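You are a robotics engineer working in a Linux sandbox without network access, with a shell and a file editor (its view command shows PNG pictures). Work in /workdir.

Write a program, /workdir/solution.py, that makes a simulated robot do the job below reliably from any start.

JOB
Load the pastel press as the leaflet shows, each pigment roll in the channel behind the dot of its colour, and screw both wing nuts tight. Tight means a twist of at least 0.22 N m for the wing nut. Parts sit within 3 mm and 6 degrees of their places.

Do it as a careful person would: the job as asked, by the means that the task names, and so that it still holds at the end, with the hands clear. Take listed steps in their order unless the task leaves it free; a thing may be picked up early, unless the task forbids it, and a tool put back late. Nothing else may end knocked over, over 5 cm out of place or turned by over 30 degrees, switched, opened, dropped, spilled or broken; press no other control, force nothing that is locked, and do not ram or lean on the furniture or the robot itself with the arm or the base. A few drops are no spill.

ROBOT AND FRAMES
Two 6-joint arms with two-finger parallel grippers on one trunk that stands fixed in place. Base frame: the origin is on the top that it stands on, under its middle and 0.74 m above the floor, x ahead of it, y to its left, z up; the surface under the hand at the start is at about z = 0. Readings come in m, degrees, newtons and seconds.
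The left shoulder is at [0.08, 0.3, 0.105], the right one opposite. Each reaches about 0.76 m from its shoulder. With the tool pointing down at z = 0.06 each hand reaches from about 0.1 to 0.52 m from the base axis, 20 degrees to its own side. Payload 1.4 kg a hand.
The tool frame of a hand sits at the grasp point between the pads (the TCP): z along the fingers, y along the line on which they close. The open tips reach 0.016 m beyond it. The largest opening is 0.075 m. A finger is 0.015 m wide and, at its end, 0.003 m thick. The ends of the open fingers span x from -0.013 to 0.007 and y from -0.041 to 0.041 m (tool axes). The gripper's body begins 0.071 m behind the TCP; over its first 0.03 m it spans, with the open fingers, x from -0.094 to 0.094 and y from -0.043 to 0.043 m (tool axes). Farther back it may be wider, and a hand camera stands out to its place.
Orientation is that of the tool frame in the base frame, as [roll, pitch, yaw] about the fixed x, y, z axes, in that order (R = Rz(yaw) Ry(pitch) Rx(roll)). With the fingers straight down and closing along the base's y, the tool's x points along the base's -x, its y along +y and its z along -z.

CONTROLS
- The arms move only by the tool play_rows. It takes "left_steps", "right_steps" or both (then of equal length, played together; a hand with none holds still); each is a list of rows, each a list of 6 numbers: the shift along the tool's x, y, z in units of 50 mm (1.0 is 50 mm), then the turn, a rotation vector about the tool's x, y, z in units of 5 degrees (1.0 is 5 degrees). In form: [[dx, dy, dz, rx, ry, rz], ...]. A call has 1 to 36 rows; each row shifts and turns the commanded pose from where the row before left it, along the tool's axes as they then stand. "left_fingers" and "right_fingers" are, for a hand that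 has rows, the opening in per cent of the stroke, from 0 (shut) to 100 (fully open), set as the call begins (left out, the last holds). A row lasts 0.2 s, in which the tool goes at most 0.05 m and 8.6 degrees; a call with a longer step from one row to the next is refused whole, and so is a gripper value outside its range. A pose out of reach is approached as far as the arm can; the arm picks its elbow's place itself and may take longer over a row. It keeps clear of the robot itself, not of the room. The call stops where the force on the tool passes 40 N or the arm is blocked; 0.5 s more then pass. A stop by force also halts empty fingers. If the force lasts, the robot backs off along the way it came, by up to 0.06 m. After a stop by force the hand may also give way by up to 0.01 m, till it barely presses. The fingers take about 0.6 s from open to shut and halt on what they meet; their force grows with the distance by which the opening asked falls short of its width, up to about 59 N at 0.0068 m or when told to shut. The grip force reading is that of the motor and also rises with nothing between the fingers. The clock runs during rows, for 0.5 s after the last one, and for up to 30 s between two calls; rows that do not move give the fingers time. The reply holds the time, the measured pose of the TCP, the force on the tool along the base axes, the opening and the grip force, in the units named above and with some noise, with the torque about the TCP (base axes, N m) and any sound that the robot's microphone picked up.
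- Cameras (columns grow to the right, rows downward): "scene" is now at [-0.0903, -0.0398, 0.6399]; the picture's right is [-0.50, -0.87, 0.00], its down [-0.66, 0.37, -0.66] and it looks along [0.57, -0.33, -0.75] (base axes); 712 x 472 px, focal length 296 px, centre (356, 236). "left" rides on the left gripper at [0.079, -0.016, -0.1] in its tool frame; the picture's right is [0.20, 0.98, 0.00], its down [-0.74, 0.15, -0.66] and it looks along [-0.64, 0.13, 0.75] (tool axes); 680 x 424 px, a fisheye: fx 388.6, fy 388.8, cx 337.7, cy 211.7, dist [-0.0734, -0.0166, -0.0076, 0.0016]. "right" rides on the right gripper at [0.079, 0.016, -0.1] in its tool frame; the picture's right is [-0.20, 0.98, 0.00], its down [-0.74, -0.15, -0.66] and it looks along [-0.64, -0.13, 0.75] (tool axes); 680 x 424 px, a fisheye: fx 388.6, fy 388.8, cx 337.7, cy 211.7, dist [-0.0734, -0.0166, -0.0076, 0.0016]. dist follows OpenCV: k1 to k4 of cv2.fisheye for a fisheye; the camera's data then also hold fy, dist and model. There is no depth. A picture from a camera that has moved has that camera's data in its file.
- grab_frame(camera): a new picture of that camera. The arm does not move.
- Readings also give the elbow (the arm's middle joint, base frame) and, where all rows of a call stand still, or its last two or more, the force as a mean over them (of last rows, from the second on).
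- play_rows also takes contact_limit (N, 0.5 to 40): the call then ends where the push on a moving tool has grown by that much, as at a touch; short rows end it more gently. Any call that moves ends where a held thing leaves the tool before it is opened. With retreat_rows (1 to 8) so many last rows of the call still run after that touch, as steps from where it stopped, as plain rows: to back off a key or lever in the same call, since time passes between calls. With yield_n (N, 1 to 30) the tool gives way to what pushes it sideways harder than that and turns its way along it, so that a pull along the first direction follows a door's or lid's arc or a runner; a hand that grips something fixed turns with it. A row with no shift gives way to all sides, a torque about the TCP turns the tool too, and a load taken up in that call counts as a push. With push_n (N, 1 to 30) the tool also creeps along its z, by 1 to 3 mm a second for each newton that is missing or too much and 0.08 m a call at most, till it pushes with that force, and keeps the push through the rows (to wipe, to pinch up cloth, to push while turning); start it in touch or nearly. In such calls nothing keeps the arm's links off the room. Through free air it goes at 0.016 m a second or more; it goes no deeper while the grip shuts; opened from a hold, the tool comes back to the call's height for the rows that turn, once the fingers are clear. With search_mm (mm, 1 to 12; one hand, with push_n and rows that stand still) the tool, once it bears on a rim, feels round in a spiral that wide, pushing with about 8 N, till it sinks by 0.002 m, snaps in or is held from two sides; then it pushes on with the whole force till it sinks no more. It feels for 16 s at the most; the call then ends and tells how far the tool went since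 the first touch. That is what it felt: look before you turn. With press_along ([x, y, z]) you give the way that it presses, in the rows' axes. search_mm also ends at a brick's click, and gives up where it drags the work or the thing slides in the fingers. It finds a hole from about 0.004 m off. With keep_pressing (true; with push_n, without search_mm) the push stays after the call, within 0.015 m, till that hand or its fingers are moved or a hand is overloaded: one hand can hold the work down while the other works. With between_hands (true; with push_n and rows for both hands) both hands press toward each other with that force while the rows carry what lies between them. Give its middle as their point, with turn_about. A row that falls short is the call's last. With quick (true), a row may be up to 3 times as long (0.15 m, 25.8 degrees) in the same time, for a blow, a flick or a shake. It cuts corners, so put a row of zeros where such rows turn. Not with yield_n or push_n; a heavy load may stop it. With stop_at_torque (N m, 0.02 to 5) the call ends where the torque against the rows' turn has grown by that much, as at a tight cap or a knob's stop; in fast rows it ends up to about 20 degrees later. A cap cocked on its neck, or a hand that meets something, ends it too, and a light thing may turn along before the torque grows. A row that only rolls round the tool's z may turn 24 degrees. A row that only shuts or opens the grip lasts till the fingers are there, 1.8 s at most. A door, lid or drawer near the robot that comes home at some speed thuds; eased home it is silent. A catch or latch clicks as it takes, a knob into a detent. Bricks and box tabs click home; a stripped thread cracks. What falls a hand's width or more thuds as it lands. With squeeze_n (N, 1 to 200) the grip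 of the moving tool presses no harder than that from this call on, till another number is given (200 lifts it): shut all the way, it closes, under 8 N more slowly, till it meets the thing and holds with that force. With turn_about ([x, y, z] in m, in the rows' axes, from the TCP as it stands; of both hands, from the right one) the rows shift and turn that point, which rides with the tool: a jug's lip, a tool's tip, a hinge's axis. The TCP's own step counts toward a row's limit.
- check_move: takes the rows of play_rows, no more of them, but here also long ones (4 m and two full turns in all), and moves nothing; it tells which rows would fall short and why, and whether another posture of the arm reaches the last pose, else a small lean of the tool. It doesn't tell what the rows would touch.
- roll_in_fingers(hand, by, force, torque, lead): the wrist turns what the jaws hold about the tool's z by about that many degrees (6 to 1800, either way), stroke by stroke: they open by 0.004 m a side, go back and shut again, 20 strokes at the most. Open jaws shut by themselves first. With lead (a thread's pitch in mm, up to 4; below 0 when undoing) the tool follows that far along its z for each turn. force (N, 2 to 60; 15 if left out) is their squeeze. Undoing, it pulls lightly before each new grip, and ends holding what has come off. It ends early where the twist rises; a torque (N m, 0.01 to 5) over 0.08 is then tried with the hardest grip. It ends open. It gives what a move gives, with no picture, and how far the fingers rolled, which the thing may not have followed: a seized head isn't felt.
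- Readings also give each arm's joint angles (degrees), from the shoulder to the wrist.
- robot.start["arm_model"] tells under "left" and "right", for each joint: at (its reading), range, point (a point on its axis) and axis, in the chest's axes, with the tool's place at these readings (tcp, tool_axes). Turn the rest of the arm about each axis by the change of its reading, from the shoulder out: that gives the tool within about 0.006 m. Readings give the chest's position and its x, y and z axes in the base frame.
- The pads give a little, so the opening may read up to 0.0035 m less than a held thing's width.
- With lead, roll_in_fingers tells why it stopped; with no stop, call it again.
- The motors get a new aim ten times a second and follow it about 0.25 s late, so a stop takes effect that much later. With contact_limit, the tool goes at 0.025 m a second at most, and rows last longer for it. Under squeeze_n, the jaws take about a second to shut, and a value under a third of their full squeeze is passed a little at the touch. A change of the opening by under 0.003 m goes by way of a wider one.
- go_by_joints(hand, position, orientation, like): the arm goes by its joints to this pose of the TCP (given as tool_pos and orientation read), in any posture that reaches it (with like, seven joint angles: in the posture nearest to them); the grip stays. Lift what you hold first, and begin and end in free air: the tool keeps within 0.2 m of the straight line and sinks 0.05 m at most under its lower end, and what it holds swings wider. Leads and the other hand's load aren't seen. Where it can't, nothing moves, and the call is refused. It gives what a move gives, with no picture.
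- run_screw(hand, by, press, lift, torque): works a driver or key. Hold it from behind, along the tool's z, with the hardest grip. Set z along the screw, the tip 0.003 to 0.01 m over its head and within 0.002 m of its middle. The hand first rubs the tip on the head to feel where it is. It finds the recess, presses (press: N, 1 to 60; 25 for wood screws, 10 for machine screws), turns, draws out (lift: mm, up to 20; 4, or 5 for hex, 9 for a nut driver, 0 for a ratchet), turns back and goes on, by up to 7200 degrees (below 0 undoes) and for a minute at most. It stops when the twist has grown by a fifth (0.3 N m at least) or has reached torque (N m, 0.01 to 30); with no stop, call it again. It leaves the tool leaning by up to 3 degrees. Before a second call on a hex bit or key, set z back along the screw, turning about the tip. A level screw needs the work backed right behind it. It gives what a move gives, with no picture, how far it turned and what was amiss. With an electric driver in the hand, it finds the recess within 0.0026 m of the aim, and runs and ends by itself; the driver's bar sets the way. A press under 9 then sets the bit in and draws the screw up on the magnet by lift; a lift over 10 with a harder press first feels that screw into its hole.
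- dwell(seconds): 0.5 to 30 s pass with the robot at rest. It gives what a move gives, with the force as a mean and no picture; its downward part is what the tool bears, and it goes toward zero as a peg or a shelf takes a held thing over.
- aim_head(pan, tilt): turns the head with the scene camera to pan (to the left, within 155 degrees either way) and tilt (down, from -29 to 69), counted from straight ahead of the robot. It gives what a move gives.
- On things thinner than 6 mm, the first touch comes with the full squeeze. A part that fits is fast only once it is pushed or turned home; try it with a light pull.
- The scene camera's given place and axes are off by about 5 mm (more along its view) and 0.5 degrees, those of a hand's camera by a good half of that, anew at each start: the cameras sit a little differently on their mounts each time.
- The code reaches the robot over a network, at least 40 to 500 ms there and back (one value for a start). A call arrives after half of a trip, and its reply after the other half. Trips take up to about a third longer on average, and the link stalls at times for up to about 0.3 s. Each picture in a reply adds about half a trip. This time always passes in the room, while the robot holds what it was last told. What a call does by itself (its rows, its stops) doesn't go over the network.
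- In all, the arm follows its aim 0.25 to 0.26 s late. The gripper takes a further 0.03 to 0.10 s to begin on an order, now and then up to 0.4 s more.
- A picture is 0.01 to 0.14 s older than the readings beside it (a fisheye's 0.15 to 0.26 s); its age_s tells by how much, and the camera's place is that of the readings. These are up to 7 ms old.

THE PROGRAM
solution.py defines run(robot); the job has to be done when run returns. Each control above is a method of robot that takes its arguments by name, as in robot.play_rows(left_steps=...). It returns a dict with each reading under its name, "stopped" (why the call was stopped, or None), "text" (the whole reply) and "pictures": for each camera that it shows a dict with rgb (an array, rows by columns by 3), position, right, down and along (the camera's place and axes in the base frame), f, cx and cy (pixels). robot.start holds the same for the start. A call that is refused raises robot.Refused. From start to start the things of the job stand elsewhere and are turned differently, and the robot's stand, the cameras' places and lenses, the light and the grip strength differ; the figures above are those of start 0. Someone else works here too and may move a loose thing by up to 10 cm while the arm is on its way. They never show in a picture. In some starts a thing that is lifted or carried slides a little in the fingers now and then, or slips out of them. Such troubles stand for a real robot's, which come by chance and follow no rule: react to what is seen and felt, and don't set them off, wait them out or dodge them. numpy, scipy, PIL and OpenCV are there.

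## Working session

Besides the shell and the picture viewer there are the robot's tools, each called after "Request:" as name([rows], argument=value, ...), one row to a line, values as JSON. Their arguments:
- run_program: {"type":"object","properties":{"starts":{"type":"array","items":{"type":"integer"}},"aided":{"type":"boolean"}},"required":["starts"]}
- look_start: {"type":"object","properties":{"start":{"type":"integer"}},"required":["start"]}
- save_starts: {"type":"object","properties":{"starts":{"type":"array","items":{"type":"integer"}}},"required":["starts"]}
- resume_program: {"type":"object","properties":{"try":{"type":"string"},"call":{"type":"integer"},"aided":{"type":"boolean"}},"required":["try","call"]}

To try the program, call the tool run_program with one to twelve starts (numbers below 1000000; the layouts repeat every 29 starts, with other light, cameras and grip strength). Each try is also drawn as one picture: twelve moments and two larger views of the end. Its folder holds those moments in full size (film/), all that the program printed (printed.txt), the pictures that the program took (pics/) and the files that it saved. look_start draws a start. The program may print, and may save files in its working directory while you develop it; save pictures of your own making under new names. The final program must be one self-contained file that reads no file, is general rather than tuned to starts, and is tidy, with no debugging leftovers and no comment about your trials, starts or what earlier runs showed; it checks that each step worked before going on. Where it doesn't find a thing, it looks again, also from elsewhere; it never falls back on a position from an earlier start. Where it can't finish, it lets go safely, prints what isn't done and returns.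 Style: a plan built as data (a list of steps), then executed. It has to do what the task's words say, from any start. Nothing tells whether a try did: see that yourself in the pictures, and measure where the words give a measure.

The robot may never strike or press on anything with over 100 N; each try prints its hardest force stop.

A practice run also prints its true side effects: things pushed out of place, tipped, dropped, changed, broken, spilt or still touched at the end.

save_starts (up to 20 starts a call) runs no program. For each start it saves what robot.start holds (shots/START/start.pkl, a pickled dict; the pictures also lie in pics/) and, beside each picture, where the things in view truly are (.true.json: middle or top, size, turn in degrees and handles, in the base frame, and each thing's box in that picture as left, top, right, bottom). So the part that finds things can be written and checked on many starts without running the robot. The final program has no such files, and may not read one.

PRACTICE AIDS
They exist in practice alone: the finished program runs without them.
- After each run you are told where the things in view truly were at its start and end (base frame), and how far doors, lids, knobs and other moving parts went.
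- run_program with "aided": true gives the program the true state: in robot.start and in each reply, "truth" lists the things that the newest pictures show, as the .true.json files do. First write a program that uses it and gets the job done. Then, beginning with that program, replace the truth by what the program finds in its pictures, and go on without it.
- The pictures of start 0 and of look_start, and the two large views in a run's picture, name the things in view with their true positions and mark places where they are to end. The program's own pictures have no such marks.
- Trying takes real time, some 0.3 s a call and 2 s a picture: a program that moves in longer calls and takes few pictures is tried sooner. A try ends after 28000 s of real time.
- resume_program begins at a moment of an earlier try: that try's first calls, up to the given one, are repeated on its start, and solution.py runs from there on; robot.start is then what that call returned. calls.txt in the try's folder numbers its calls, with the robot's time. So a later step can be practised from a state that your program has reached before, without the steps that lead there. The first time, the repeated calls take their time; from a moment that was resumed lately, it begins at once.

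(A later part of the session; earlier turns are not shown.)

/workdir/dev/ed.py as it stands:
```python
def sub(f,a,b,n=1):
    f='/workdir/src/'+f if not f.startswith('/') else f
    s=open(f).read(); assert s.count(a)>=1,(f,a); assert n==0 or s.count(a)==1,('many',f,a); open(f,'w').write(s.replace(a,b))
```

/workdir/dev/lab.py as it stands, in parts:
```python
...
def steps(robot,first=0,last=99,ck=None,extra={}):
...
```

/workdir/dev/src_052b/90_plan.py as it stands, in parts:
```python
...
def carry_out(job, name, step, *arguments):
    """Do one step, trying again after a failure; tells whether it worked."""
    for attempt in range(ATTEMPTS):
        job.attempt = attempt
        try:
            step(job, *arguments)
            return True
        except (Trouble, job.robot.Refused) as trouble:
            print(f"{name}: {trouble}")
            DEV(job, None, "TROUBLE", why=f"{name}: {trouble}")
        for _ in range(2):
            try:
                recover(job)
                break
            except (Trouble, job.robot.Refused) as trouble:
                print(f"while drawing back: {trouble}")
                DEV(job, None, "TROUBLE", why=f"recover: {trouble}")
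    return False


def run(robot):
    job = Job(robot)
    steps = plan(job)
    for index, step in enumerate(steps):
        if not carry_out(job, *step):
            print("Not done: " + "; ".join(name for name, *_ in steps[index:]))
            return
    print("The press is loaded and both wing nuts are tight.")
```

```bash
cd /workdir; cat src/10_arm.py src/40_calibration.py src/45_room.py src/50_hand.py
```

```text
# ---------------------------------------------------------------------------------- kinematics

class Arm:
    """The six joints of one arm, from the robot's own model of it."""

    JOINTS = [0, 1, 3, 4, 5, 6]
    MARGIN = np.array([3, 3, 8, 3, 6, 3]) * DEG

    def __init__(self, start, side):
        model, chest = start["arm_model"][side], np.array(start["chest position"])
        self.rest = np.array(model["at"])[self.JOINTS] * DEG
        self.low, self.high = np.array(model["range"])[self.JOINTS].T * DEG
        self.points = np.array(model["point"])[self.JOINTS] + chest
        self.axes = unit(np.array(model["axis"])[self.JOINTS])
        self.rest_tool = pose(squared_up(np.array(model["tool_axes"]).T), model["tcp"] + chest)
        self.skews = [np.cross(np.eye(3), axis) for axis in self.axes]
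        self.foot = self.points[0, :2]

        p, a = self.points, self.axes
        wrist = p[5] + a[5] * (a[5] @ (p[4] - p[5]))
        self.wrist = apply(inverse(self.rest_tool), wrist)
        _, heading, out, side_axis, ahead, below = self._wrist_axes(self.rest_tool)
        self.shoulder = np.array([(p[1] - p[0]) @ out, p[1, 2]])
        self.upper_arm = np.linalg.norm(np.cross(p[2] - p[1], side_axis))
        self.forearm = np.linalg.norm(np.cross(p[3] - p[2], side_axis))
        self.wrist_link = np.array([(wrist - p[3]) @ ahead, (wrist - p[3]) @ below])
        own_axes = [UP, side_axis, side_axis, side_axis, ahead, self.rest_tool[:3, 2]]
        self.signs = np.sign([axis @ own for axis, own in zip(a, own_axes)])
        self.rest_angles = self._angles(self.rest_tool)[0]

    def _wrist_axes(self, tool):
        wrist = apply(tool, self.wrist)
        heading = np.arctan2(wrist[1] - self.foot[1], wrist[0] - self.foot[0])
        out = np.array([np.cos(heading), np.sin(heading), 0.0])
        side_axis = np.array([-out[1], out[0], 0.0])
        ahead = unit(cross(tool[:3, 2], side_axis))
        return wrist, heading, out, side_axis, ahead, cross(side_axis, ahead)

    def _angles(self, tool):
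        wrist, heading, out, _, ahead, below = self._wrist_axes(tool)
        end = wrist - self.wrist_link[0] * ahead - self.wrist_link[1] * below
        r, z = (end[:2] - self.foot) @ out[:2] - self.shoulder[0], end[2] - self.shoulder[1]
        a, b, span = self.upper_arm, self.forearm, np.hypot(r, z)
        elbow = np.arccos(np.clip((span ** 2 - a * a - b * b) / (2 * a * b), -1, 1))
        shoulder = np.arctan2(-z, r) - np.arctan2(b * np.sin(elbow), a + b * np.cos(elbow))
        pitch = np.arctan2(-ahead[2], ahead @ out)
        back, along = -tool[:3, 0], tool[:3, 2]
        sway = np.arctan2(cross(below, along) @ ahead, below @ along)
        roll = np.arctan2(cross(ahead, back) @ along, ahead @ back)
        angles = np.array([heading, shoulder, elbow, pitch - shoulder - elbow, sway, roll])
        return angles, max(0.0, span - a - b)

    def solve(self, tool):
        """The joint angles for a tool pose, and by how much the arm is too short for it."""
        angles, short = self._angles(tool)
        return self.rest + self.signs * wrap(angles - self.rest_angles), short

    def chain(self, q):
        """The tool pose at these joint angles, and each joint's place and axis."""
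        R, t, places, axes = np.eye(3), np.zeros(3), [], []
        for point, axis, K, turn in zip(self.points, self.axes, self.skews, q - self.rest):
            places.append(R @ point + t)
            axes.append(R @ axis)
            step = np.eye(3) + np.sin(turn) * K + (1 - np.cos(turn)) * K @ K
            t = t + R @ (point - step @ point)
            R = R @ step
        return pose(R, t) @ self.rest_tool, np.array(places), np.array(axes)

    def tool(self, q):
        return self.chain(q)[0]

    def weight_torques(self, q):
        """Roughly what each joint bears of the arm's own weight, in N m."""
        tool, p, axes = self.chain(q)
        masses = [(1, 1.4, (p[1] + p[2]) / 2), (2, 1.0, (p[2] + p[3]) / 2), (3, 0.4, p[4]),
                  (5, 0.9, apply(tool, (-0.04, 0, -0.11)))]
        torques = np.zeros(6)
        for last, mass, centre in masses:
            lever = centre - p[:last + 1]
            torques[:last + 1] -= 9.81 * mass * (axes[:last + 1, 0] * lever[:, 1] - axes[:last + 1, 1] * lever[:, 0])
        return torques

    def room(self, q):
        """How far the joints are from their usable ends; below zero when one is beyond."""
        return float(np.min(np.minimum(q - self.low, self.high - q) - self.MARGIN))


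# --------------------------------------------------------------------------------- calibration

class Calibration:
    """What lies between an arm's readings and the truth: a Kalman filter fed by views of the press.

    Each joint has an offset, a slope, a flex under weight, some play and a part that wanders as the
    arm moves. The camera's seat on the hand and the place of the press are estimated with them.
    """

    OFFSET, SLOPE, FLEX, PLAY, WANDER, SEAT = (slice(i, i + 6) for i in range(0, 36, 6))
    PRESS = slice(36, 39)
    WANDERING = np.array([0.07, 0.12, 0.12, 0.15, 0.12, 0.12]) * DEG

    def __init__(self, arm, mount, press, q):
        self.arm, self.mount, self.first_press = arm, mount, press
        self.q, self.way = q, np.zeros(6)
        self.home, self.home_torques = q, arm.weight_torques(q)
        self.state = np.zeros(39)
        self.state[self.PLAY] = -np.array([0.17, 0.05, 0.05, 0.05, 0.05, 0.05]) * DEG
        self.doubt = np.diag(np.concatenate([
            np.array([1.0, 2, 2, 2.5, 2.5, 2.5]) * DEG, np.full(6, 0.3 * DEG), np.full(6, 0.4 * DEG),
            np.full(6, 0.06 * DEG), self.WANDERING, np.full(3, 3 * MM), np.full(3, 0.25 * DEG),
            [10 * MM, 10 * MM, 1.5 * DEG]]) ** 2)

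    def follow(self, q):
        """Take note of a new reading of the joints."""
        moved = q - self.q
        kept = np.exp(-(np.linalg.norm(moved) + 0.2 * DEG) / (40 * DEG))
        self.state[self.WANDER] *= kept
        self.doubt[self.WANDER] *= kept
        self.doubt[:, self.WANDER] *= kept
        self.shake(np.sqrt(1 - kept ** 2))
        self.q, self.way = q, np.clip(self.way + moved / (0.15 * DEG), -1, 1)

    def shake(self, amount):
        self.doubt[self.WANDER, self.WANDER] += np.diag((amount * self.WANDERING) ** 2)

    def _terms(self, q, way):
        return np.stack([np.ones(6), q - self.home, self.arm.weight_torques(q) - self.home_torques, way, np.ones(6)])

    def error(self, q, way):
        """True joint angles minus read ones."""
        return (self._terms(q, way) * self.state[:30].reshape(5, 6)).sum(0)

    def tool(self):
        return self.arm.tool(self.q + self.error(self.q, self.way))

    def seat(self):
        return twist(self.state[self.SEAT]) @ self.mount

    def camera(self):
        return self.tool() @ self.seat()

    def press(self):
        return self.first_press @ flat_pose(*self.state[self.PRESS])

    def _slopes(self, place):
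        """How a thing at `place` seems to move, in its own axes, with each part of the state."""
        tool, points, axes = self.arm.chain(self.q + self.error(self.q, self.way))
        R, p = place[:3, :3], place[:3, 3]

        def turns(about, at):
            return np.vstack([R.T @ np.cross(about, p - at).T, R.T @ about.T])
        joints = turns(axes, points)
        shifts = np.vstack([R.T @ tool[:3, :3], np.zeros((3, 3))])
        return np.hstack([-joints * term for term in self._terms(self.q, self.way)]
                         + [-shifts, -turns(tool[:3, :3].T, tool[:3, 3]), np.eye(6)[:, [0, 1, 5]]])

    def press_doubt(self):
        slopes = self._slopes(self.press())
        return slopes @ self.doubt @ slopes.T

    def _update(self, slopes, miss, noise, before):
        gain = self.doubt @ slopes.T @ np.linalg.inv(slopes @ self.doubt @ slopes.T + noise)
        self.state = before + gain @ (miss + slopes @ (self.state - before))
        return gain

    def see_press(self, in_camera, noise):
        before = self.state.copy()
        for _ in range(3):
            slopes = self._slopes(self.press())
            gain = self._update(slopes, untwist(inverse(self.press()) @ self.camera() @ in_camera), noise, before)
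        self.doubt = self.doubt - gain @ slopes @ self.doubt
        self.doubt = (self.doubt + self.doubt.T) / 2

    def see_fingers(self, in_camera, noise):
        slopes = -np.eye(39)[self.SEAT]
        gain = self._update(slopes, untwist(self.seat() @ in_camera), noise, self.state.copy())
        self.doubt = self.doubt - gain @ slopes @ self.doubt


# ---------------------------------------------------------------------------------- clearances

def balls(a, b, radius):
    """A row of overlapping balls from one point to another: x, y, z and radius of each."""
    count = 2 + int(np.linalg.norm(np.subtract(b, a)) / (1.5 * radius))
    return np.column_stack([np.linspace(a, b, count), np.full(count, radius)])


def moved_balls(T, spheres):
    return np.column_stack([apply(T, spheres[:, :3]), spheres[:, 3]])


@cache
def hand_balls(side, opening_mm):
    """The gripper and its camera as balls in the tool's axes."""
    camera = (86, 17 if side == "right" else -17, -108)
    parts = [balls((-15, 0, -125), camera, 8), [(*camera, 17)], balls((-44, 0, -105), (-44, 0, -175), 32)]
    parts += [balls((-8, y, -76), (-82, y, -76), 15) for y in (-29, 0, 29)]
    for z, back, radius in ((13.5, -6.5, 2), (9, -11, 2.2), (3, -16, 2.6), (-4, -22, 3), (-12, -30, 4),
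                            (-22, -38, 6), (-33, -52, 8), (-45, -80, 11), (-58, -100, 13)):
        for y in (opening_mm / 2 + radius, -opening_mm / 2 - radius):
            parts.append(balls((6.4 - radius, y, z), (back + radius, y, z), radius))
    return np.vstack(parts) * MM


def arm_balls(arm, q, in_hand):
    """The links of an arm as balls, with those given in the tool's axes."""
    tool, p, axes = arm.chain(q)
    knuckle = p[2] + 0.06 * unit(cross(p[3] - p[2], axes[2])) + 0.015 * unit(p[3] - p[2])
    links = [(p[1], p[2], 0.042, 7), (p[2], knuckle, 0.056, 2), (knuckle, p[3], 0.04, 6), (p[3], p[4], 0.044, 3)]
    rows = [np.column_stack([a + np.arange(n)[:, None] / (n - 1) * (b - a), np.full(n, r)]) for a, b, r, n in links]
    return np.vstack(rows + [moved_balls(tool, in_hand)])


class Room:
    """What stands on the table, as boxes."""

    def __init__(self):
        self.boxes = {}
        self.put("table", np.eye(4), (-2000, -2000, -1000), (2000, 2000, 0))
        self.put("mast", np.eye(4), (-38, -38, 0), (38, 38, 600))

    def put(self, name, place, low, high):
        """Enter a box by two corners, in mm and in the axes of `place`."""
        self.boxes[name] = (inverse(place @ shift(*np.add(low, high) * MM / 2))[:3], np.subtract(high, low) * MM / 2)

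    def remove(self, name):
        self.boxes.pop(name, None)

    def gaps(self, spheres, ignore=()):
        """How far each of the balls is from the nearest box."""
        frames, halves = (np.array(x) for x in zip(*(box for name, box in self.boxes.items() if name not in ignore)))
        beyond = np.abs(frames[..., :3] @ spheres[:, :3].T + frames[..., 3:]) - halves[..., None]
        distances = np.sqrt((np.maximum(beyond, 0) ** 2).sum(1)) + np.minimum(beyond.max(1), 0)
        return distances.min(0) - spheres[:, 3]

    def gap(self, spheres, ignore=()):
        return float(self.gaps(spheres, ignore).min())

    def gap_to(self, names, spheres):
        return self.gap(spheres, [name for name in self.boxes if name not in names])


# ---------------------------------------------------------------------------------------- hand

def read_tool(reply, side):
    roll, pitch, yaw = np.array(reply[side + "_orientation"]) * DEG
    return pose(about_z(yaw) @ about_y(pitch) @ about_x(roll), reply[side + "_tool_pos"])


class Hand:
    """One arm with its gripper and camera, moved to true poses despite friction and misreadings."""

    FRICTION = np.array([0.27, 0.2, 0.55, 0.55, 0.5, 0.38]) * DEG    # a moving joint trails by this,
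    LOAD_FRICTION = np.array([0, 0.085, 0, 0, 0, 0]) * DEG           # by this more for each N m it bears,
    SCATTER = np.array([0.07, 0.09, 0.13, 0.11, 0.11, 0.11]) * DEG   # and stops this far off
    STIFFNESS = np.array([80.0, 80, 80, 10, 10, 10])                 # N m a radian
    LEAST_ELBOW, STRAIGHTEST = 34 * DEG, 29 * DEG                    # planned, and ever asked for
    FOOT_ROOM = 82 * MM                                              # nearer to its foot, the robot turns a hand away

    def __init__(self, robot, side, room, press):
        self.robot, self.side, self.room, self.reply = robot, side, room, robot.start
        self.arm = Arm(robot.start, side)
        self.aim = read_tool(robot.start, side)
        mount = inverse(self.aim) @ View(robot.start["pictures"][side]).read_pose
        self.calibration = Calibration(self.arm, mount, press, self.arm.solve(self.aim)[0])
        self.held = np.zeros((0, 4))
        self.doubt = np.zeros((7, 7))
        self.bear(np.zeros(3))
        self.doubt[:6, :6] = spread([2] * 3, [0.4] * 3)

    def tool(self):
        return self.calibration.tool()

    def joints(self):
        return self.calibration.q + self.calibration.error(self.calibration.q, self.calibration.way)

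    def opening(self):
        return self.reply[self.side + "_opening"]

    def force(self):
        return np.array(self.reply[self.side + "_force"])

    def torque(self):
        return np.array(self.reply[self.side + "_ft_torque"])

    def bearing(self, point):
        """The direction from the arm's foot to a point."""
        return np.arctan2(point[1] - self.arm.foot[1], point[0] - self.arm.foot[0])

    def look(self):
        view = View(self.robot.grab_frame(camera=self.side)["pictures"][self.side])
        view.pose = self.calibration.camera()
        view.hidden = fingers_mask(view, self.tool(), self.opening())
        return view

    # What the arm can reach, and by which way.

    def body(self, q, opening=None):
        opening = self.opening() if opening is None else opening
        return arm_balls(self.arm, q, np.vstack([hand_balls(self.side, round(opening / MM)), self.held]))

    def reach(self, target, grace=0.0):
        """The true joint angles for a pose, or None if they come nearer to their ends than `grace` allows."""
        q, short = self.arm.solve(target)
        read = q - self.calibration.error(q, np.zeros(6))
        if short > 0 or min(self.arm.room(read), self.arm.room(q) + DEG) < -grace or read[2] < self.LEAST_ELBOW - 3 * grace:
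            return None
        return q if self.clears_foot(read, 0.1 * grace) else None

    def clears_foot(self, q, grace):
        if q[2] < 90 * DEG:
            return True
        hand = moved_balls(self.arm.tool(q), hand_balls(self.side, 60))
        out, up = np.linalg.norm(hand[:, :2] - self.arm.foot, axis=1), np.maximum(hand[:, 2] - self.arm.shoulder[1], 0)
        return (np.hypot(out, up) - hand[:, 3]).min() > self.FOOT_ROOM - grace

    def gap(self, target, opening=None, ignore=()):
        """The room round the arm at a pose; far below zero if it is out of reach."""
        q = self.reach(target)
        return -1.0 if q is None else self.room.gap(self.body(q, opening), ignore)

    def grasp_gap(self, target, opening, ignore=()):
        """The same, but the fingertips, which have to come close to things, need a quarter of the room."""
        q = self.reach(target)
        if q is None:
            return -1.0
        body = self.body(q, opening)
        tips = np.linalg.norm(body[:, :3] - target[:3, 3], axis=1) < opening / 2 + 15 * MM
        return float((self.room.gaps(body, ignore) * (1 + 3 * tips)).min())

    def above(self, target, height):
        """A pose that much higher, drawn in towards the foot as far as the arm needs."""
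        for back in np.arange(0, 0.06, 0.003):
            higher = shift(*about_z(self.bearing(target[:3, 3])) @ (-back, 0, height)) @ target
            if self.reach(higher) is not None:
                return higher
        return raised(target, height)

    def lifted(self, q, height):
        """The same joint angles with the shoulder raised till the tool is at that height."""
        q = q.copy()
        while self.arm.tool(q)[2, 3] < height and q[1] > -45 * DEG:
            q[1] -= 1.5 * DEG
        return q

    @staticmethod
    def joint_line(start, end):
        rows = max(np.linalg.norm((end - start)[:3]) / (3.5 * DEG), np.linalg.norm((end - start)[3:]) / (7 * DEG), 1e-3)
        return [end + (start - end) * left / rows for left in [*np.arange(rows - 1, 0.5, -1), min(0.35, rows / 3), 0]]

    def spare(self, path, margin, opening=None):
        """The least room along a path beyond the margin, which shrinks to what its two ends have."""
        bodies = [self.body(q, opening) for q in path]
        gaps = np.array([self.room.gaps(body) for body in bodies])
        needed = np.full(gaps.shape, margin)
        for end in (0, -1):
            away = np.linalg.norm((bodies - bodies[end])[..., :3], axis=2)
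            needed = np.minimum(needed, gaps[end] + 0.15 * away - 1.5 * MM)
        return (gaps - needed).min()

    def route(self, goal, margin, opening=None):
        start = self.joints()
        level, options = max(self.arm.tool(q)[2, 3] for q in (start, goal)), []
        heights = (0, *(level + lift for lift in (0, 0.025, 0.05, 0.09, 0.14, 0.2)))
        for dodge, height in product(np.array([0, 7, -7, 15, -15]) * DEG, heights):
            corners = [start, *(self.lifted(q, height) + dodge * np.eye(6)[0] for q in (start, goal)), goal]
            path = [start] + [q for a, b in zip(corners, corners[1:]) if np.any(a != b) for q in self.joint_line(a, b)]
            options.append((self.spare(path, margin, opening) - 2 * MM * (dodge != 0), path))
            if options[-1][0] >= -2 * MM * (dodge != 0):
                break
        spare, path = max(options, key=lambda option: option[0])
        if spare < -0.6 * margin:
            raise Trouble("there is no clear way for the arm")
        return path

    # Moving.

    def _take(self, reply):
        """Follow a reply. After a move that ended early, the command starts afresh from the measured pose."""
        side, self.reply = self.side, reply
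        self.calibration.follow(self.arm.solve(read_tool(reply, side))[0])
        short = next((reading for reading in reply if "out of reach" in reading), None)
        if short:
            with suppress(self.robot.Refused):
                self.robot.go_by_joints(hand=side, position=reply[side + "_tool_pos"],
                                        orientation=reply[side + "_orientation"], like=reply[side + "_joint angles"])
        if short or reply["stopped"]:
            self.aim = read_tool(reply, side)
            self.doubt[:6, :6] += spread([8] * 3, [1.5] * 3)
            raise Stop((short or reply["stopped"]).split(";")[0])

    def _play(self, commands, opening=None, **options):
        """Send commanded joint angles, one set a row."""
        if opening is not None:
            options[self.side + "_fingers"] = float(np.clip(100 * opening / OPEN, 0, 100))
        rows = []
        for q in commands:
            bend = max(0, self.STRAIGHTEST - q[2]) * np.array([0, -0.49, 1, -0.51, 0, 0])
            start, end = self.aim, self.arm.tool(np.clip(q + bend, self.arm.low + DEG, self.arm.high - DEG))
            way = untwist(inverse(start) @ end)
            parts = int(max(np.linalg.norm(way[:3]) / (45 * MM), np.linalg.norm(way[3:]) / (8 * DEG))) + 1
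            for part in range(1, parts + 1):
                aim = between(start, end, part / parts)
                step, self.aim = untwist(inverse(self.aim) @ aim), aim
                rows.append([float(x) for x in np.concatenate([step[:3] / (50 * MM), step[3:] / (5 * DEG)])])
        for first in range(0, len(rows), 36):
            self._take(self.robot.play_rows(**{self.side + "_steps": rows[first:first + 36]}, **options))

    def _command(self, q, way):
        """The joint readings that go with true angles, and the command that bears the load there."""
        goal = q - self.calibration.error(q - self.calibration.error(q, way), way)
        return goal, goal - self.load * self.sag(goal)

    def run(self, path, free=True, **options):
        """Go through true joint angles, leading each joint by its friction, then ease off."""
        before = self.calibration.q
        last, way, push, commands = self.joints(), self.calibration.way, np.zeros(6), []
        for q in np.clip(path, self.arm.low + DEG, self.arm.high - DEG):
            way = np.clip(way + (q - last) / (0.15 * DEG), -1, 1)
            push = np.clip(push + (q - last) / (0.03 * DEG), -1, 1)
            goal, rest = self._command(q, way)
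            lead = push * self.friction(goal)
            commands.append(rest + lead)
            last = q
        self._play(commands + [commands[-1]] * 2 + [rest + 0.2 * lead], **options)
        if free:
            self._learn(goal, np.abs(push) > 0.9, np.linalg.norm(self.calibration.q - before))

    def give(self, q, force, point):
        """How far the joints give under a force on a point in the tool's axes."""
        tool, places, axes = self.arm.chain(q)
        return (np.cross(apply(tool, point) - places, force) * axes).sum(1) / self.STIFFNESS

    def sag(self, q):
        return self.give(q, self.load_force, self.load_point)

    def friction(self, q):
        borne = self.arm.weight_torques(q) + self.load * self.sag(q) * self.STIFFNESS
        return self.FRICTION + self.LOAD_FRICTION * np.abs(borne)

    def _learn(self, goal, moved, distance):
        """Correct the tracked command and the load by where the joints that moved came to rest."""
        tool, places, axes = self.arm.chain(goal)
        self.doubt[:6, :6] += spread([0.05 + 0.5 * distance] * 3, [0.01 + 0.05 * distance] * 3)
        slopes = np.vstack([np.cross(axes, tool[:3, 3] - places).T, axes.T])
        slopes = np.column_stack([np.linalg.inv(slopes), self.sag(goal)])[moved]
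        noise = np.diag((1.3 * self.SCATTER[moved]) ** 2)
        gain = self.doubt @ slopes.T @ np.linalg.inv(slopes @ self.doubt @ slopes.T + noise)
        change = gain @ (self.calibration.q - goal)[moved]
        self.doubt -= gain @ slopes @ self.doubt
        self.aim = pose(rotation(change[3:6]) @ self.aim[:3, :3], self.aim[:3, 3] + change[:3])
        self.load += change[6]

    def go(self, target, opening=None, margin=20 * MM):
        """Travel to a pose through free air."""
        goal = self.reach(target, 2.8 * DEG)
        if goal is None:
            raise Trouble("a pose is out of reach")
        self.run(self.route(goal, margin, opening), opening=opening)

    def straight(self, start, target, step, turn=5 * DEG):
        """True joint angles along a straight line of the tool, slowing towards its end."""
        way = untwist(inverse(start) @ target)
        rows = max(np.linalg.norm(way[:3]) / step, np.linalg.norm(way[3:]) / turn, 1e-3)
        left = [*np.arange(rows - 1, 0.5, -1), min(0.35, rows / 3), 0]
        return [self.arm.solve(between(start, target, 1 - x / rows))[0] for x in left]

    def move(self, target, step=12 * MM, turn=5 * DEG, **options):
        self.run(self.straight(self.tool(), target, step, turn), **options)

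    def miss(self, target, point=(0, 0, 0), weights=1.0):
        """How far a point in the tool's axes is from where it belongs, and how far the tool is turned."""
        tool = self.tool()
        return weights * np.concatenate([apply(target, point) - apply(tool, point),
                                         rotation_vector(target[:3, :3] @ tool[:3, :3].T)])

    def arrive(self, target, tolerance=0.6 * MM, point=(0, 0, 0)):
        """Shiver the joints out of their friction, then nudge as few of them as will do."""
        goal, rest = self._command(self.arm.solve(target)[0], np.zeros(6))
        swings = [(-1) ** k * (self.friction(goal) + 0.4 * DEG * (1 - k / 5)) * (1, 1, -1, 1, 1, 1) for k in range(10)]
        self._play([rest + swing for swing in swings for _ in range(2)] + [rest])
        self._learn(goal, np.ones(6, bool), 0.0)
        weights = np.array([1, 1, 0.5, 0.03, 0.03, 0.03])
        for _ in range(3):
            miss = self.miss(target, point, weights)
            if np.linalg.norm(miss) < tolerance:
                return
            tool, places, axes = self.arm.chain(self.joints())
            slopes = weights[:, None] * np.vstack([np.cross(axes, apply(tool, point) - places).T, axes.T])
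            options = []
            for subset in range(1, 64):
                chosen = slopes * [subset >> j & 1 for j in range(6)]
                nudge = np.linalg.lstsq(chosen, miss, rcond=None)[0]
                options.append((np.sum((chosen @ nudge - miss) ** 2) + np.sum((chosen * self.SCATTER) ** 2), subset, nudge))
            self.run([self.joints() + min(options)[2]])

    def grip(self, opening, rows=1, squeeze=200):
        self._play([self.arm.solve(self.aim)[0]] * rows, opening, squeeze_n=squeeze)

    def bear(self, force, point=(0, 0, 0)):
        """Lead the arm against a force that acts on a point in the tool's axes; its size is then learnt."""
        self.load, self.load_force, self.load_point = 1.0, force, point
        self.doubt[6], self.doubt[:, 6] = 0, 0
        self.doubt[6, 6] = 0.3 ** 2
```

```bash
cd /workdir; cat src/30_shapes.py src/35_scene.py
```

```text
# -------------------------------------------------------------------------------------- shapes
# Outlines are in mm. The press's axes: origin on the table midway between the studs, x along them
# towards the tray. A mould's and a nut's: origin in the middle of the underside, x lengthwise.

OPEN = 75.0 * MM
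BOARD_TOP, BOARD_HALF = 10.0 * MM, np.array([380, 150]) * MM
BED_TOP = 24.0 * MM
STUD_X = 68.0 * MM
STUD_TOP = 74.0 * MM
CHANNEL_PITCH = 34.0 * MM
DOT_Y = -41.1 * MM
MOULD_LENGTH, MOULD_WIDTH = 166.0 * MM, 58.0 * MM
LOWER_HEIGHT, UPPER_HEIGHT = 18.0 * MM, 20.0 * MM
NUT_SEAT = BED_TOP + LOWER_HEIGHT + UPPER_HEIGHT
ROLL_RADIUS, ROLL_LENGTH = 8.0 * MM, 45.0 * MM
TRAY = (172, 348, -5, 75)                        # mm
SHEET_HEIGHT, SHEET_SLANT = 305, 60 * DEG        # the leaflet, in mm up from its foot
DARKER, LIGHTER = (-1, 0, 0), (1, 0, 0)

# The corners of one finger, outwards from its pad: the tip's outer, inner and back corner, the
# kink and the shoulder on its outer side, and a point far up the pad's back edge.
FINGER = np.array([(6.4, 2.7, 15.5), (5.4, 0.2, 15.7), (-6.1, -0.2, 14.2),
                   (6.5, 7.5, -12.1), (6.4, 20.9, -44.1), (-41.9, 1.65, -25.9)])


def fingers_outline(opening):
    def shape(eye):
        outline = Outline()
        for way in (1, -1):
            outer, inner, back, kink, shoulder, heel = (FINGER + (0, opening / MM / 2, 0)) * (1, way, 1)
            edges = [(kink, shoulder, 4), (outer, kink, 4), (inner, outer, 1), (back, inner, 3), (heel, back, 4)]
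            for a, b, step in edges:
                outline.line(*(b, a)[::way], step, inside=DARKER)
        return outline
    return shape


def fingers_mask(view, tool, opening):
    """What the fingers, their carriers and the lens's rim hide in a hand's picture."""
    mask = np.zeros(view.hidden.shape, np.uint8)
    base = np.array([(7, 26, -52), (7, 25, -72), (7, -2, -72), (-50, -1, -60)])
    parts = [FINGER[:4], np.vstack([FINGER[2:], base])]
    for way in (1, -1):
        for part in parts:
            corners = (part + (0, opening / MM / 2, 0)) * (1, way, 1) * MM
            edges = corners[:, None, None] + np.linspace(0, 1, 7)[:, None] * (corners[:, None] - corners[:, None, None])
            for a in view.project(apply(tool, edges.reshape(-1, 3))).reshape(len(corners), -1, 2):
                cv2.fillConvexPoly(mask, cv2.convexHull(a.astype(np.int32)), 1)
    carrier = np.stack([np.full(9, 9.0), np.linspace(-65, 65, 9), np.full(9, -64.0)], 1) * MM
    line = view.project(apply(tool, carrier))
    cv2.fillPoly(mask, [np.vstack([line, (line[-1, 0], 500), (line[0, 0], 500)]).astype(np.int32)], 1)
    rows, columns = np.mgrid[:view.height, :view.width]
    return (cv2.dilate(mask, np.ones((7, 7), np.uint8)) > 0) | (np.hypot(columns - view.centre[0], rows - view.centre[1]) > 350)


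def press_outline(eye):
    """The bed with its dots and studs, and the four cleats round it."""
    outline, top = Outline(), BED_TOP / MM
    outline.rim(eye, -94.9, 94.9, -52, 39.9, top - 1.2, which="far")
    for x in (-CHANNEL_PITCH, 0, CHANNEL_PITCH):
        outline.arc((x / MM, DOT_Y / MM, top + 0.2), 7.0, 20)
    outline.rim(eye, -59.9, 59.9, -66.5, -52.5, 18.5, 5, sides=(0, 1, 3))
    outline.rim(eye, -59.9, 59.9, 40.5, 54.5, 18.5, 5, sides=(1, 2, 3))
    outline.rim(eye, 95, 109.4, -51.9, 39.9, 18.5, 5, sides=(0, 1, 2))
    outline.rim(eye, -109.4, -95, -51.9, 39.9, 18.5, 5, sides=(0, 2, 3))
    outline.behind(eye, (-94.5, -51.5, 10), (94.5, 39.5, top - 1.3))
    studs = (-STUD_X / MM, STUD_X / MM)
    for x in studs:
        outline.behind(eye, (x - 5, -5, 20), (x + 5, 5, 76))
    for x in studs:
        facing = outline.column(eye, x, 0, 3.9, 27, 71)
        outline.arc((x, 0, top), 3.9, 5, facing, 2.0)
        outline.arc((x, 0, STUD_TOP / MM), 3.1, 5, facing + np.pi, 2.0)
    return outline


def slab_outline(eye, height, bevel, seams, **seam_options):
    """A mould's outer edge, and the lines at the heights `seams` on the sides that face the eye."""
    outline, a, b = Outline(), MOULD_LENGTH / MM / 2 - bevel, MOULD_WIDTH / MM / 2 - bevel
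    outline.rim(eye, -a, a, -b, b, 0.35, 1.5, which="near")
    outline.rim(eye, -a, a, -b, b, height, 1.5, which="far")
    for seam in seams:
        outline.rim(eye, -a - bevel, a + bevel, -b - bevel, b + bevel, seam, 1.5, which="near", **seam_options)
    for x in (-a, a):
        for y in (-b, b):
            if eye[0] / x > 1 or eye[1] / y > 1:
                outline.line((x, y, 1), (x, y, height - 1), 1.5)
    return outline


def lower_outline(eye):
    top = LOWER_HEIGHT / MM
    outline = slab_outline(eye, top, 0.3, [top - 0.7], inside=LIGHTER)
    for x in (-STUD_X, STUD_X):
        outline.arc((x / MM, 0, top), 4.2, inside=DARKER)
    for x in np.array([-1, 0, 1]) * CHANNEL_PITCH / MM:
        outline.rim(eye, x - 8.1, x + 8.1, -24.3, 24.3, top, inside=DARKER)
    return outline.thinned(eye)


def upper_outline(eye):
    top = UPPER_HEIGHT / MM
    outline = slab_outline(eye, top, 0.1, [top - 0.3, top - 2.8])
    for x in (-STUD_X, STUD_X):
        outline.arc((x / MM, 0, top), 4.5)
    return outline.thinned(eye)


def ring(radius, z):
    angles = np.arange(24) * np.pi / 12
    return np.stack([radius * np.cos(angles), radius * np.sin(angles), np.full(24, z)], 1)


WING = np.array([(x, y, z) for x, z in ((7, 2.2), (20.4, 9.4), (20.5, 22.3), (17.9, 24.9), (12.5, 24.6), (7, 10))
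                 for y in (-1.8, 1.8)])
NUT_BODIES = [np.vstack([ring(8.8, 0), ring(8.8, 10.9)]), WING, WING * (-1, 1, 1)]
ROLL_BODY = np.vstack([ring(6.6, -22.5), ring(8.0, -20.5), ring(8.0, 20.5), ring(6.6, 22.5)])[:, [0, 2, 1]]


def nut_outline(eye):
    outline = Outline()
    outline.silhouette(eye, NUT_BODIES, 1.5, inside=(-0.2, 0.3, 1))
    return outline


def roll_outline(colour, eye):
    """Most of the points are on the ends, since the length tells the distance better than the girth."""
    outline = Outline()
    outline.silhouette(eye, [ROLL_BODY], 0.8, inside={"red": (0, 1, 0), "yellow": (0, -0.3, 1), "blue": (0, -0.3, -1)}[colour])
    rows = outline.rows()
    outline.parts = [rows[(np.abs(rows[:, 4]) < 0.9) | (np.arange(len(rows)) % 4 == 0)]]
    return outline


# ------------------------------------------------------------------- the board and the leaflet

def grid(xs, ys, zs):
    return np.stack(np.meshgrid(xs, ys, zs), -1).reshape(-1, 3).astype(float)


def board_outline(eye):
    """The work board with the bed and the tray on it, in the press's axes."""
    outline = Outline()
    outline.rim(eye, -380, 380, -150, 150, BOARD_TOP / MM, 12, which="far", inside=(0, -0.3, -1))
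    outline.rim(eye, -380, 380, -150, 150, BOARD_TOP / MM / 2, 12, which="near", inside=(0, -0.3, -1))
    outline.rim(eye, -95, 95, -52, 40, BED_TOP / MM, 12, inside=(0, -1, 0))
    outline.rim(eye, *TRAY, 17, 12, inside=(0, 1, 0.5))
    return outline


def on_leaflet(x, up):
    """Points of the leaflet's slanting sheet in mm, `up` from its foot."""
    x, up = np.broadcast_arrays(x, up)
    return np.stack([x, up * np.cos(SHEET_SLANT), up * np.sin(SHEET_SLANT)], -1).reshape(-1, 3)


def leaflet_outline(eye):
    outline, corners = Outline(), on_leaflet([-210, 210, 210, -210], [0, 0, SHEET_HEIGHT, SHEET_HEIGHT])
    for a, b in zip(corners, np.roll(corners, -1, 0)):
        outline.line(a, b, 8, inside=(1, 0, -0.5))
    return outline


def sample_at(view, image, points, places):
    """An image's values at a thing's points (mm) for many places (x, y, yaw), and which of them show."""
    c, s, (x, y, z) = np.cos(places[:, 2:]), np.sin(places[:, 2:]), points.T * MM
    pixels = view.project(np.stack([places[:, :1] + c * x - s * y, places[:, 1:2] + s * x + c * y, z + 0 * c], -1))
    return view.sample(pixels, image), view.shows(pixels)


def distinct(rows, apart, count):
    """The first few rows that differ from each other by more than `apart` somewhere."""
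    found = []
    while len(rows) and len(found) < count:
        found.append(rows[0])
        rows = rows[(np.abs(rows - rows[0]) > apart).any(1)]
    return np.array(found)


def best_places(merit, count, step=(0.04, 0.04, 10 * DEG), low=(0, -0.7, 0), high=(0.9, 0.7, 2 * np.pi)):
    """The places on the table (x, y, yaw) of the highest merit: a coarse grid, then closing in."""
    random, step = np.random.default_rng(0), np.array(step)
    places = grid(*map(np.arange, low, high, step))
    for scatter in (0.5, 0.25, 0.12, 0.06):
        merits = np.concatenate([merit(part) for part in np.array_split(places, 1 + len(places) // 2000)])
        best = distinct(places[np.argsort(-merits)], scatter * step, 100)
        places = np.vstack([best, np.repeat(best, 15, 0) + scatter * step * random.normal(size=(15 * len(best), 3))])
    return [flat_pose(*place) for place in distinct(places[np.argsort(-merit(places))], step, count)]


def log_colours(view, blur):
    return np.moveaxis(np.log(cv2.GaussianBlur(view.rgb.astype(np.float32), (0, 0), blur) + 4), 2, 0)


def find_board(view):
    """The press's place, from the tints of table, board, bed and tray."""
    red, green, blue = log_colours(view, 1.5)
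    tints, along = np.dstack([blue - red, green - red]), np.linspace(-340, 340, 9)
    patches = [(grid(along, (-180, 180), 0), (0, 0)), (grid((-410, 410), (-120, -40, 40, 120), 0), (0, 0)),
               (grid(along, (-122, 122), 10), (0.28, 0.1)), (grid((-355, -250, -160), (-50, 50), 10), (0.28, 0.1)),
               (grid((-65, -20, 20, 65), (-20, 15), 23), (0.44, 0.31)), (grid((185, 233, 288, 335), (15, 55), 18), (-0.19, -0.16))]
    points = np.vstack([patch for patch, _ in patches])
    expected = np.vstack([np.tile(tint, (len(patch), 1)) for patch, tint in patches])

    def merit(places):
        found, shows = sample_at(view, tints, points, places)
        off = found - expected
        off -= (off * shows[..., None]).sum(1, keepdims=True) / (shows.sum(1)[:, None, None] + 1e-9)
        return (shows * (np.maximum(0, 1 - np.linalg.norm(off, axis=2) / 0.2) - 0.35)).mean(1)
    places = [place @ flat_pose(0, 0, turn) for place in best_places(merit, 2) for turn in (0, np.pi)]
    return best_fit(fit_edges(view, board_outline, place, spread([15, 15, 5], [0.5, 0.5, 2])) for place in places)


def find_leaflet(view):
    """The leaflet's place, as a white sheet that is lighter than what lies round it."""
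    red, _, blue = log_colours(view, 0.7)
    light = cv2.morphologyEx(blue + np.minimum(blue - red, 0), cv2.MORPH_CLOSE, np.ones((9, 9), np.uint8))
    across, up = np.linspace(-185, 185, 8), np.linspace(25, SHEET_HEIGHT - 25, 6)
    inner, outer = (np.vstack([on_leaflet(across, -way), on_leaflet(across, SHEET_HEIGHT + way),
                               on_leaflet(-210 - way, up), on_leaflet(210 + way, up)]) for way in (-22, 22))
    white = np.percentile(light[~view.hidden], 99)

    def merit(places):
        (a, a_shows), (b, b_shows) = (sample_at(view, light, points, places) for points in (inner, outer))
        return (a_shows * (np.clip((a - white) / 0.5 + 0.7, -0.5, 0.3) + b_shows * np.clip((a - b) / 0.25 - 0.4, -0.6, 0.6))).mean(1)
    level = best_fit(search_edges(view, leaflet_outline, place, spread([20, 20, 5], [1.5, 1, 4]), 300, 2)
                     for place in best_places(merit, 6))
    tilted = search_edges(view, leaflet_outline, levelled(level.place), spread([12, 12, 10], [4, 2, 2]), 3000, 8)
    return tilted if tilted.share > level.share + 0.1 else level


def hide_balls(view, spheres):
    mask = view.hidden.astype(np.uint8)
    for x, y, z, radius in moved_balls(inverse(view.pose), spheres):
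        if z > 2 * radius:
            size = view.focal[0] * (radius + 4 * MM) * np.linalg.norm((x, y, z)) / z ** 2
            cv2.circle(mask, tuple(np.rint(view.pixels((x, y, z))).astype(int)), int(size) + 1, 1, -1)
    view.hidden = mask > 0
```

```bash
cd /workdir; cat > /tmp/e.py <<'E'
from ed import sub
sub('90_plan.py','''    """Do one step, trying again after a failure; tells whether it worked."""
''','''    """Do one step, trying again after a failure; tells whether it worked."""
    setbacks = (Trouble, job.robot.Refused, ArithmeticError, LookupError, ValueError)
''')
sub('90_plan.py','except (Trouble, job.robot.Refused) as trouble','except setbacks as trouble',0)
sub('90_plan.py','''            print("Not done: " + "; ".join(name for name, *_ in steps[index:]))
            return
''','''            if job.hand is not None and index < len(steps) - 1:
                carry_out(job, *steps[-1])
            print("Not done: " + "; ".join(name for name, *_ in steps[index:]))
            return
''')
E
PYTHONPATH=dev python /tmp/e.py; cp solution.py dev/stub.py; python dev/build.py; cp -r src dev/src_053; python -m pyflakes solution.py 2>&1 | head; grep -n "#" solution.py | grep -v "^.*# ---" | cut -c1-170; awk 'length>140' solution.py | wc -l
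```

```text
2524 lines
python3.13: No module named pyflakes
511:# Outlines are in mm. The press's axes: origin on the table midway between the studs, x along them
512:# towards the tray. A mould's and a nut's: origin in the middle of the underside, x lengthwise.
525:TRAY = (172, 348, -5, 75)                        # mm
526:SHEET_HEIGHT, SHEET_SLANT = 305, 60 * DEG        # the leaflet, in mm up from its foot
529:# The corners of one finger, outwards from its pad: the tip's outer, inner and back corner, the
530:# kink and the shoulder on its outer side, and a point far up the pad's back edge.
1127:    FRICTION = np.array([0.27, 0.2, 0.55, 0.55, 0.5, 0.38]) * DEG    # a moving joint trails by this,
1128:    LOAD_FRICTION = np.array([0, 0.085, 0, 0, 0, 0]) * DEG           # by this more for each N m it bears,
1129:    SCATTER = np.array([0.07, 0.09, 0.13, 0.11, 0.11, 0.11]) * DEG   # and stops this far off
1130:    STIFFNESS = np.array([80.0, 80, 80, 10, 10, 10])                 # N m a radian
1131:    LEAST_ELBOW, STRAIGHTEST = 34 * DEG, 29 * DEG                    # planned, and ever asked for
1132:    FOOT_ROOM = 82 * MM                                              # nearer to its foot, the robot turns a hand away
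1170:    # What the arm can reach, and by which way.
1250:    # Moving.
1384:LEAFLET = ("sheet", "stand")             # what gives way when the leaflet's near end is pushed
1387:LEAFLET_PLAY = 36 * MM                   # the leaflet is pushed no more once its middle has moved this far
1789:WALL_DEPTH = 11 * MM                                    # a fingertip that pushes is this far below the mould's top
1790:SLACK = 6 * MM                                          # and goes about this far before the mould follows
1791:HOOK_PRESS = {"hole": 6.5, "channel": 3.0, "wall": 0}   # N
1792:PECKS = np.array([(0, 0), (0, 0), (1.4, 0), (-1.4, 0), (0, 1.4), (0, -1.4), (2.6, 0), (-2.6, 0)]) * MM   # tries at a stud
2205:OVER_WINGS = 28 * MM          # the fingertips pass over the wings this much higher than they grip
2206:ROUND_WINGS = 55 * MM         # and clear them at this opening
2207:WING_PLAY = 21 * DEG          # with the hub between the pads, the wings meet them at this angle
2208:WRIST = 10.0                  # N m that the wrist gives for each radian by which it trails
2209:SNUG, TIGHT = 0.35, 0.6       # N m: what a grip on the wings' ends can give, and what is aimed at
0
```

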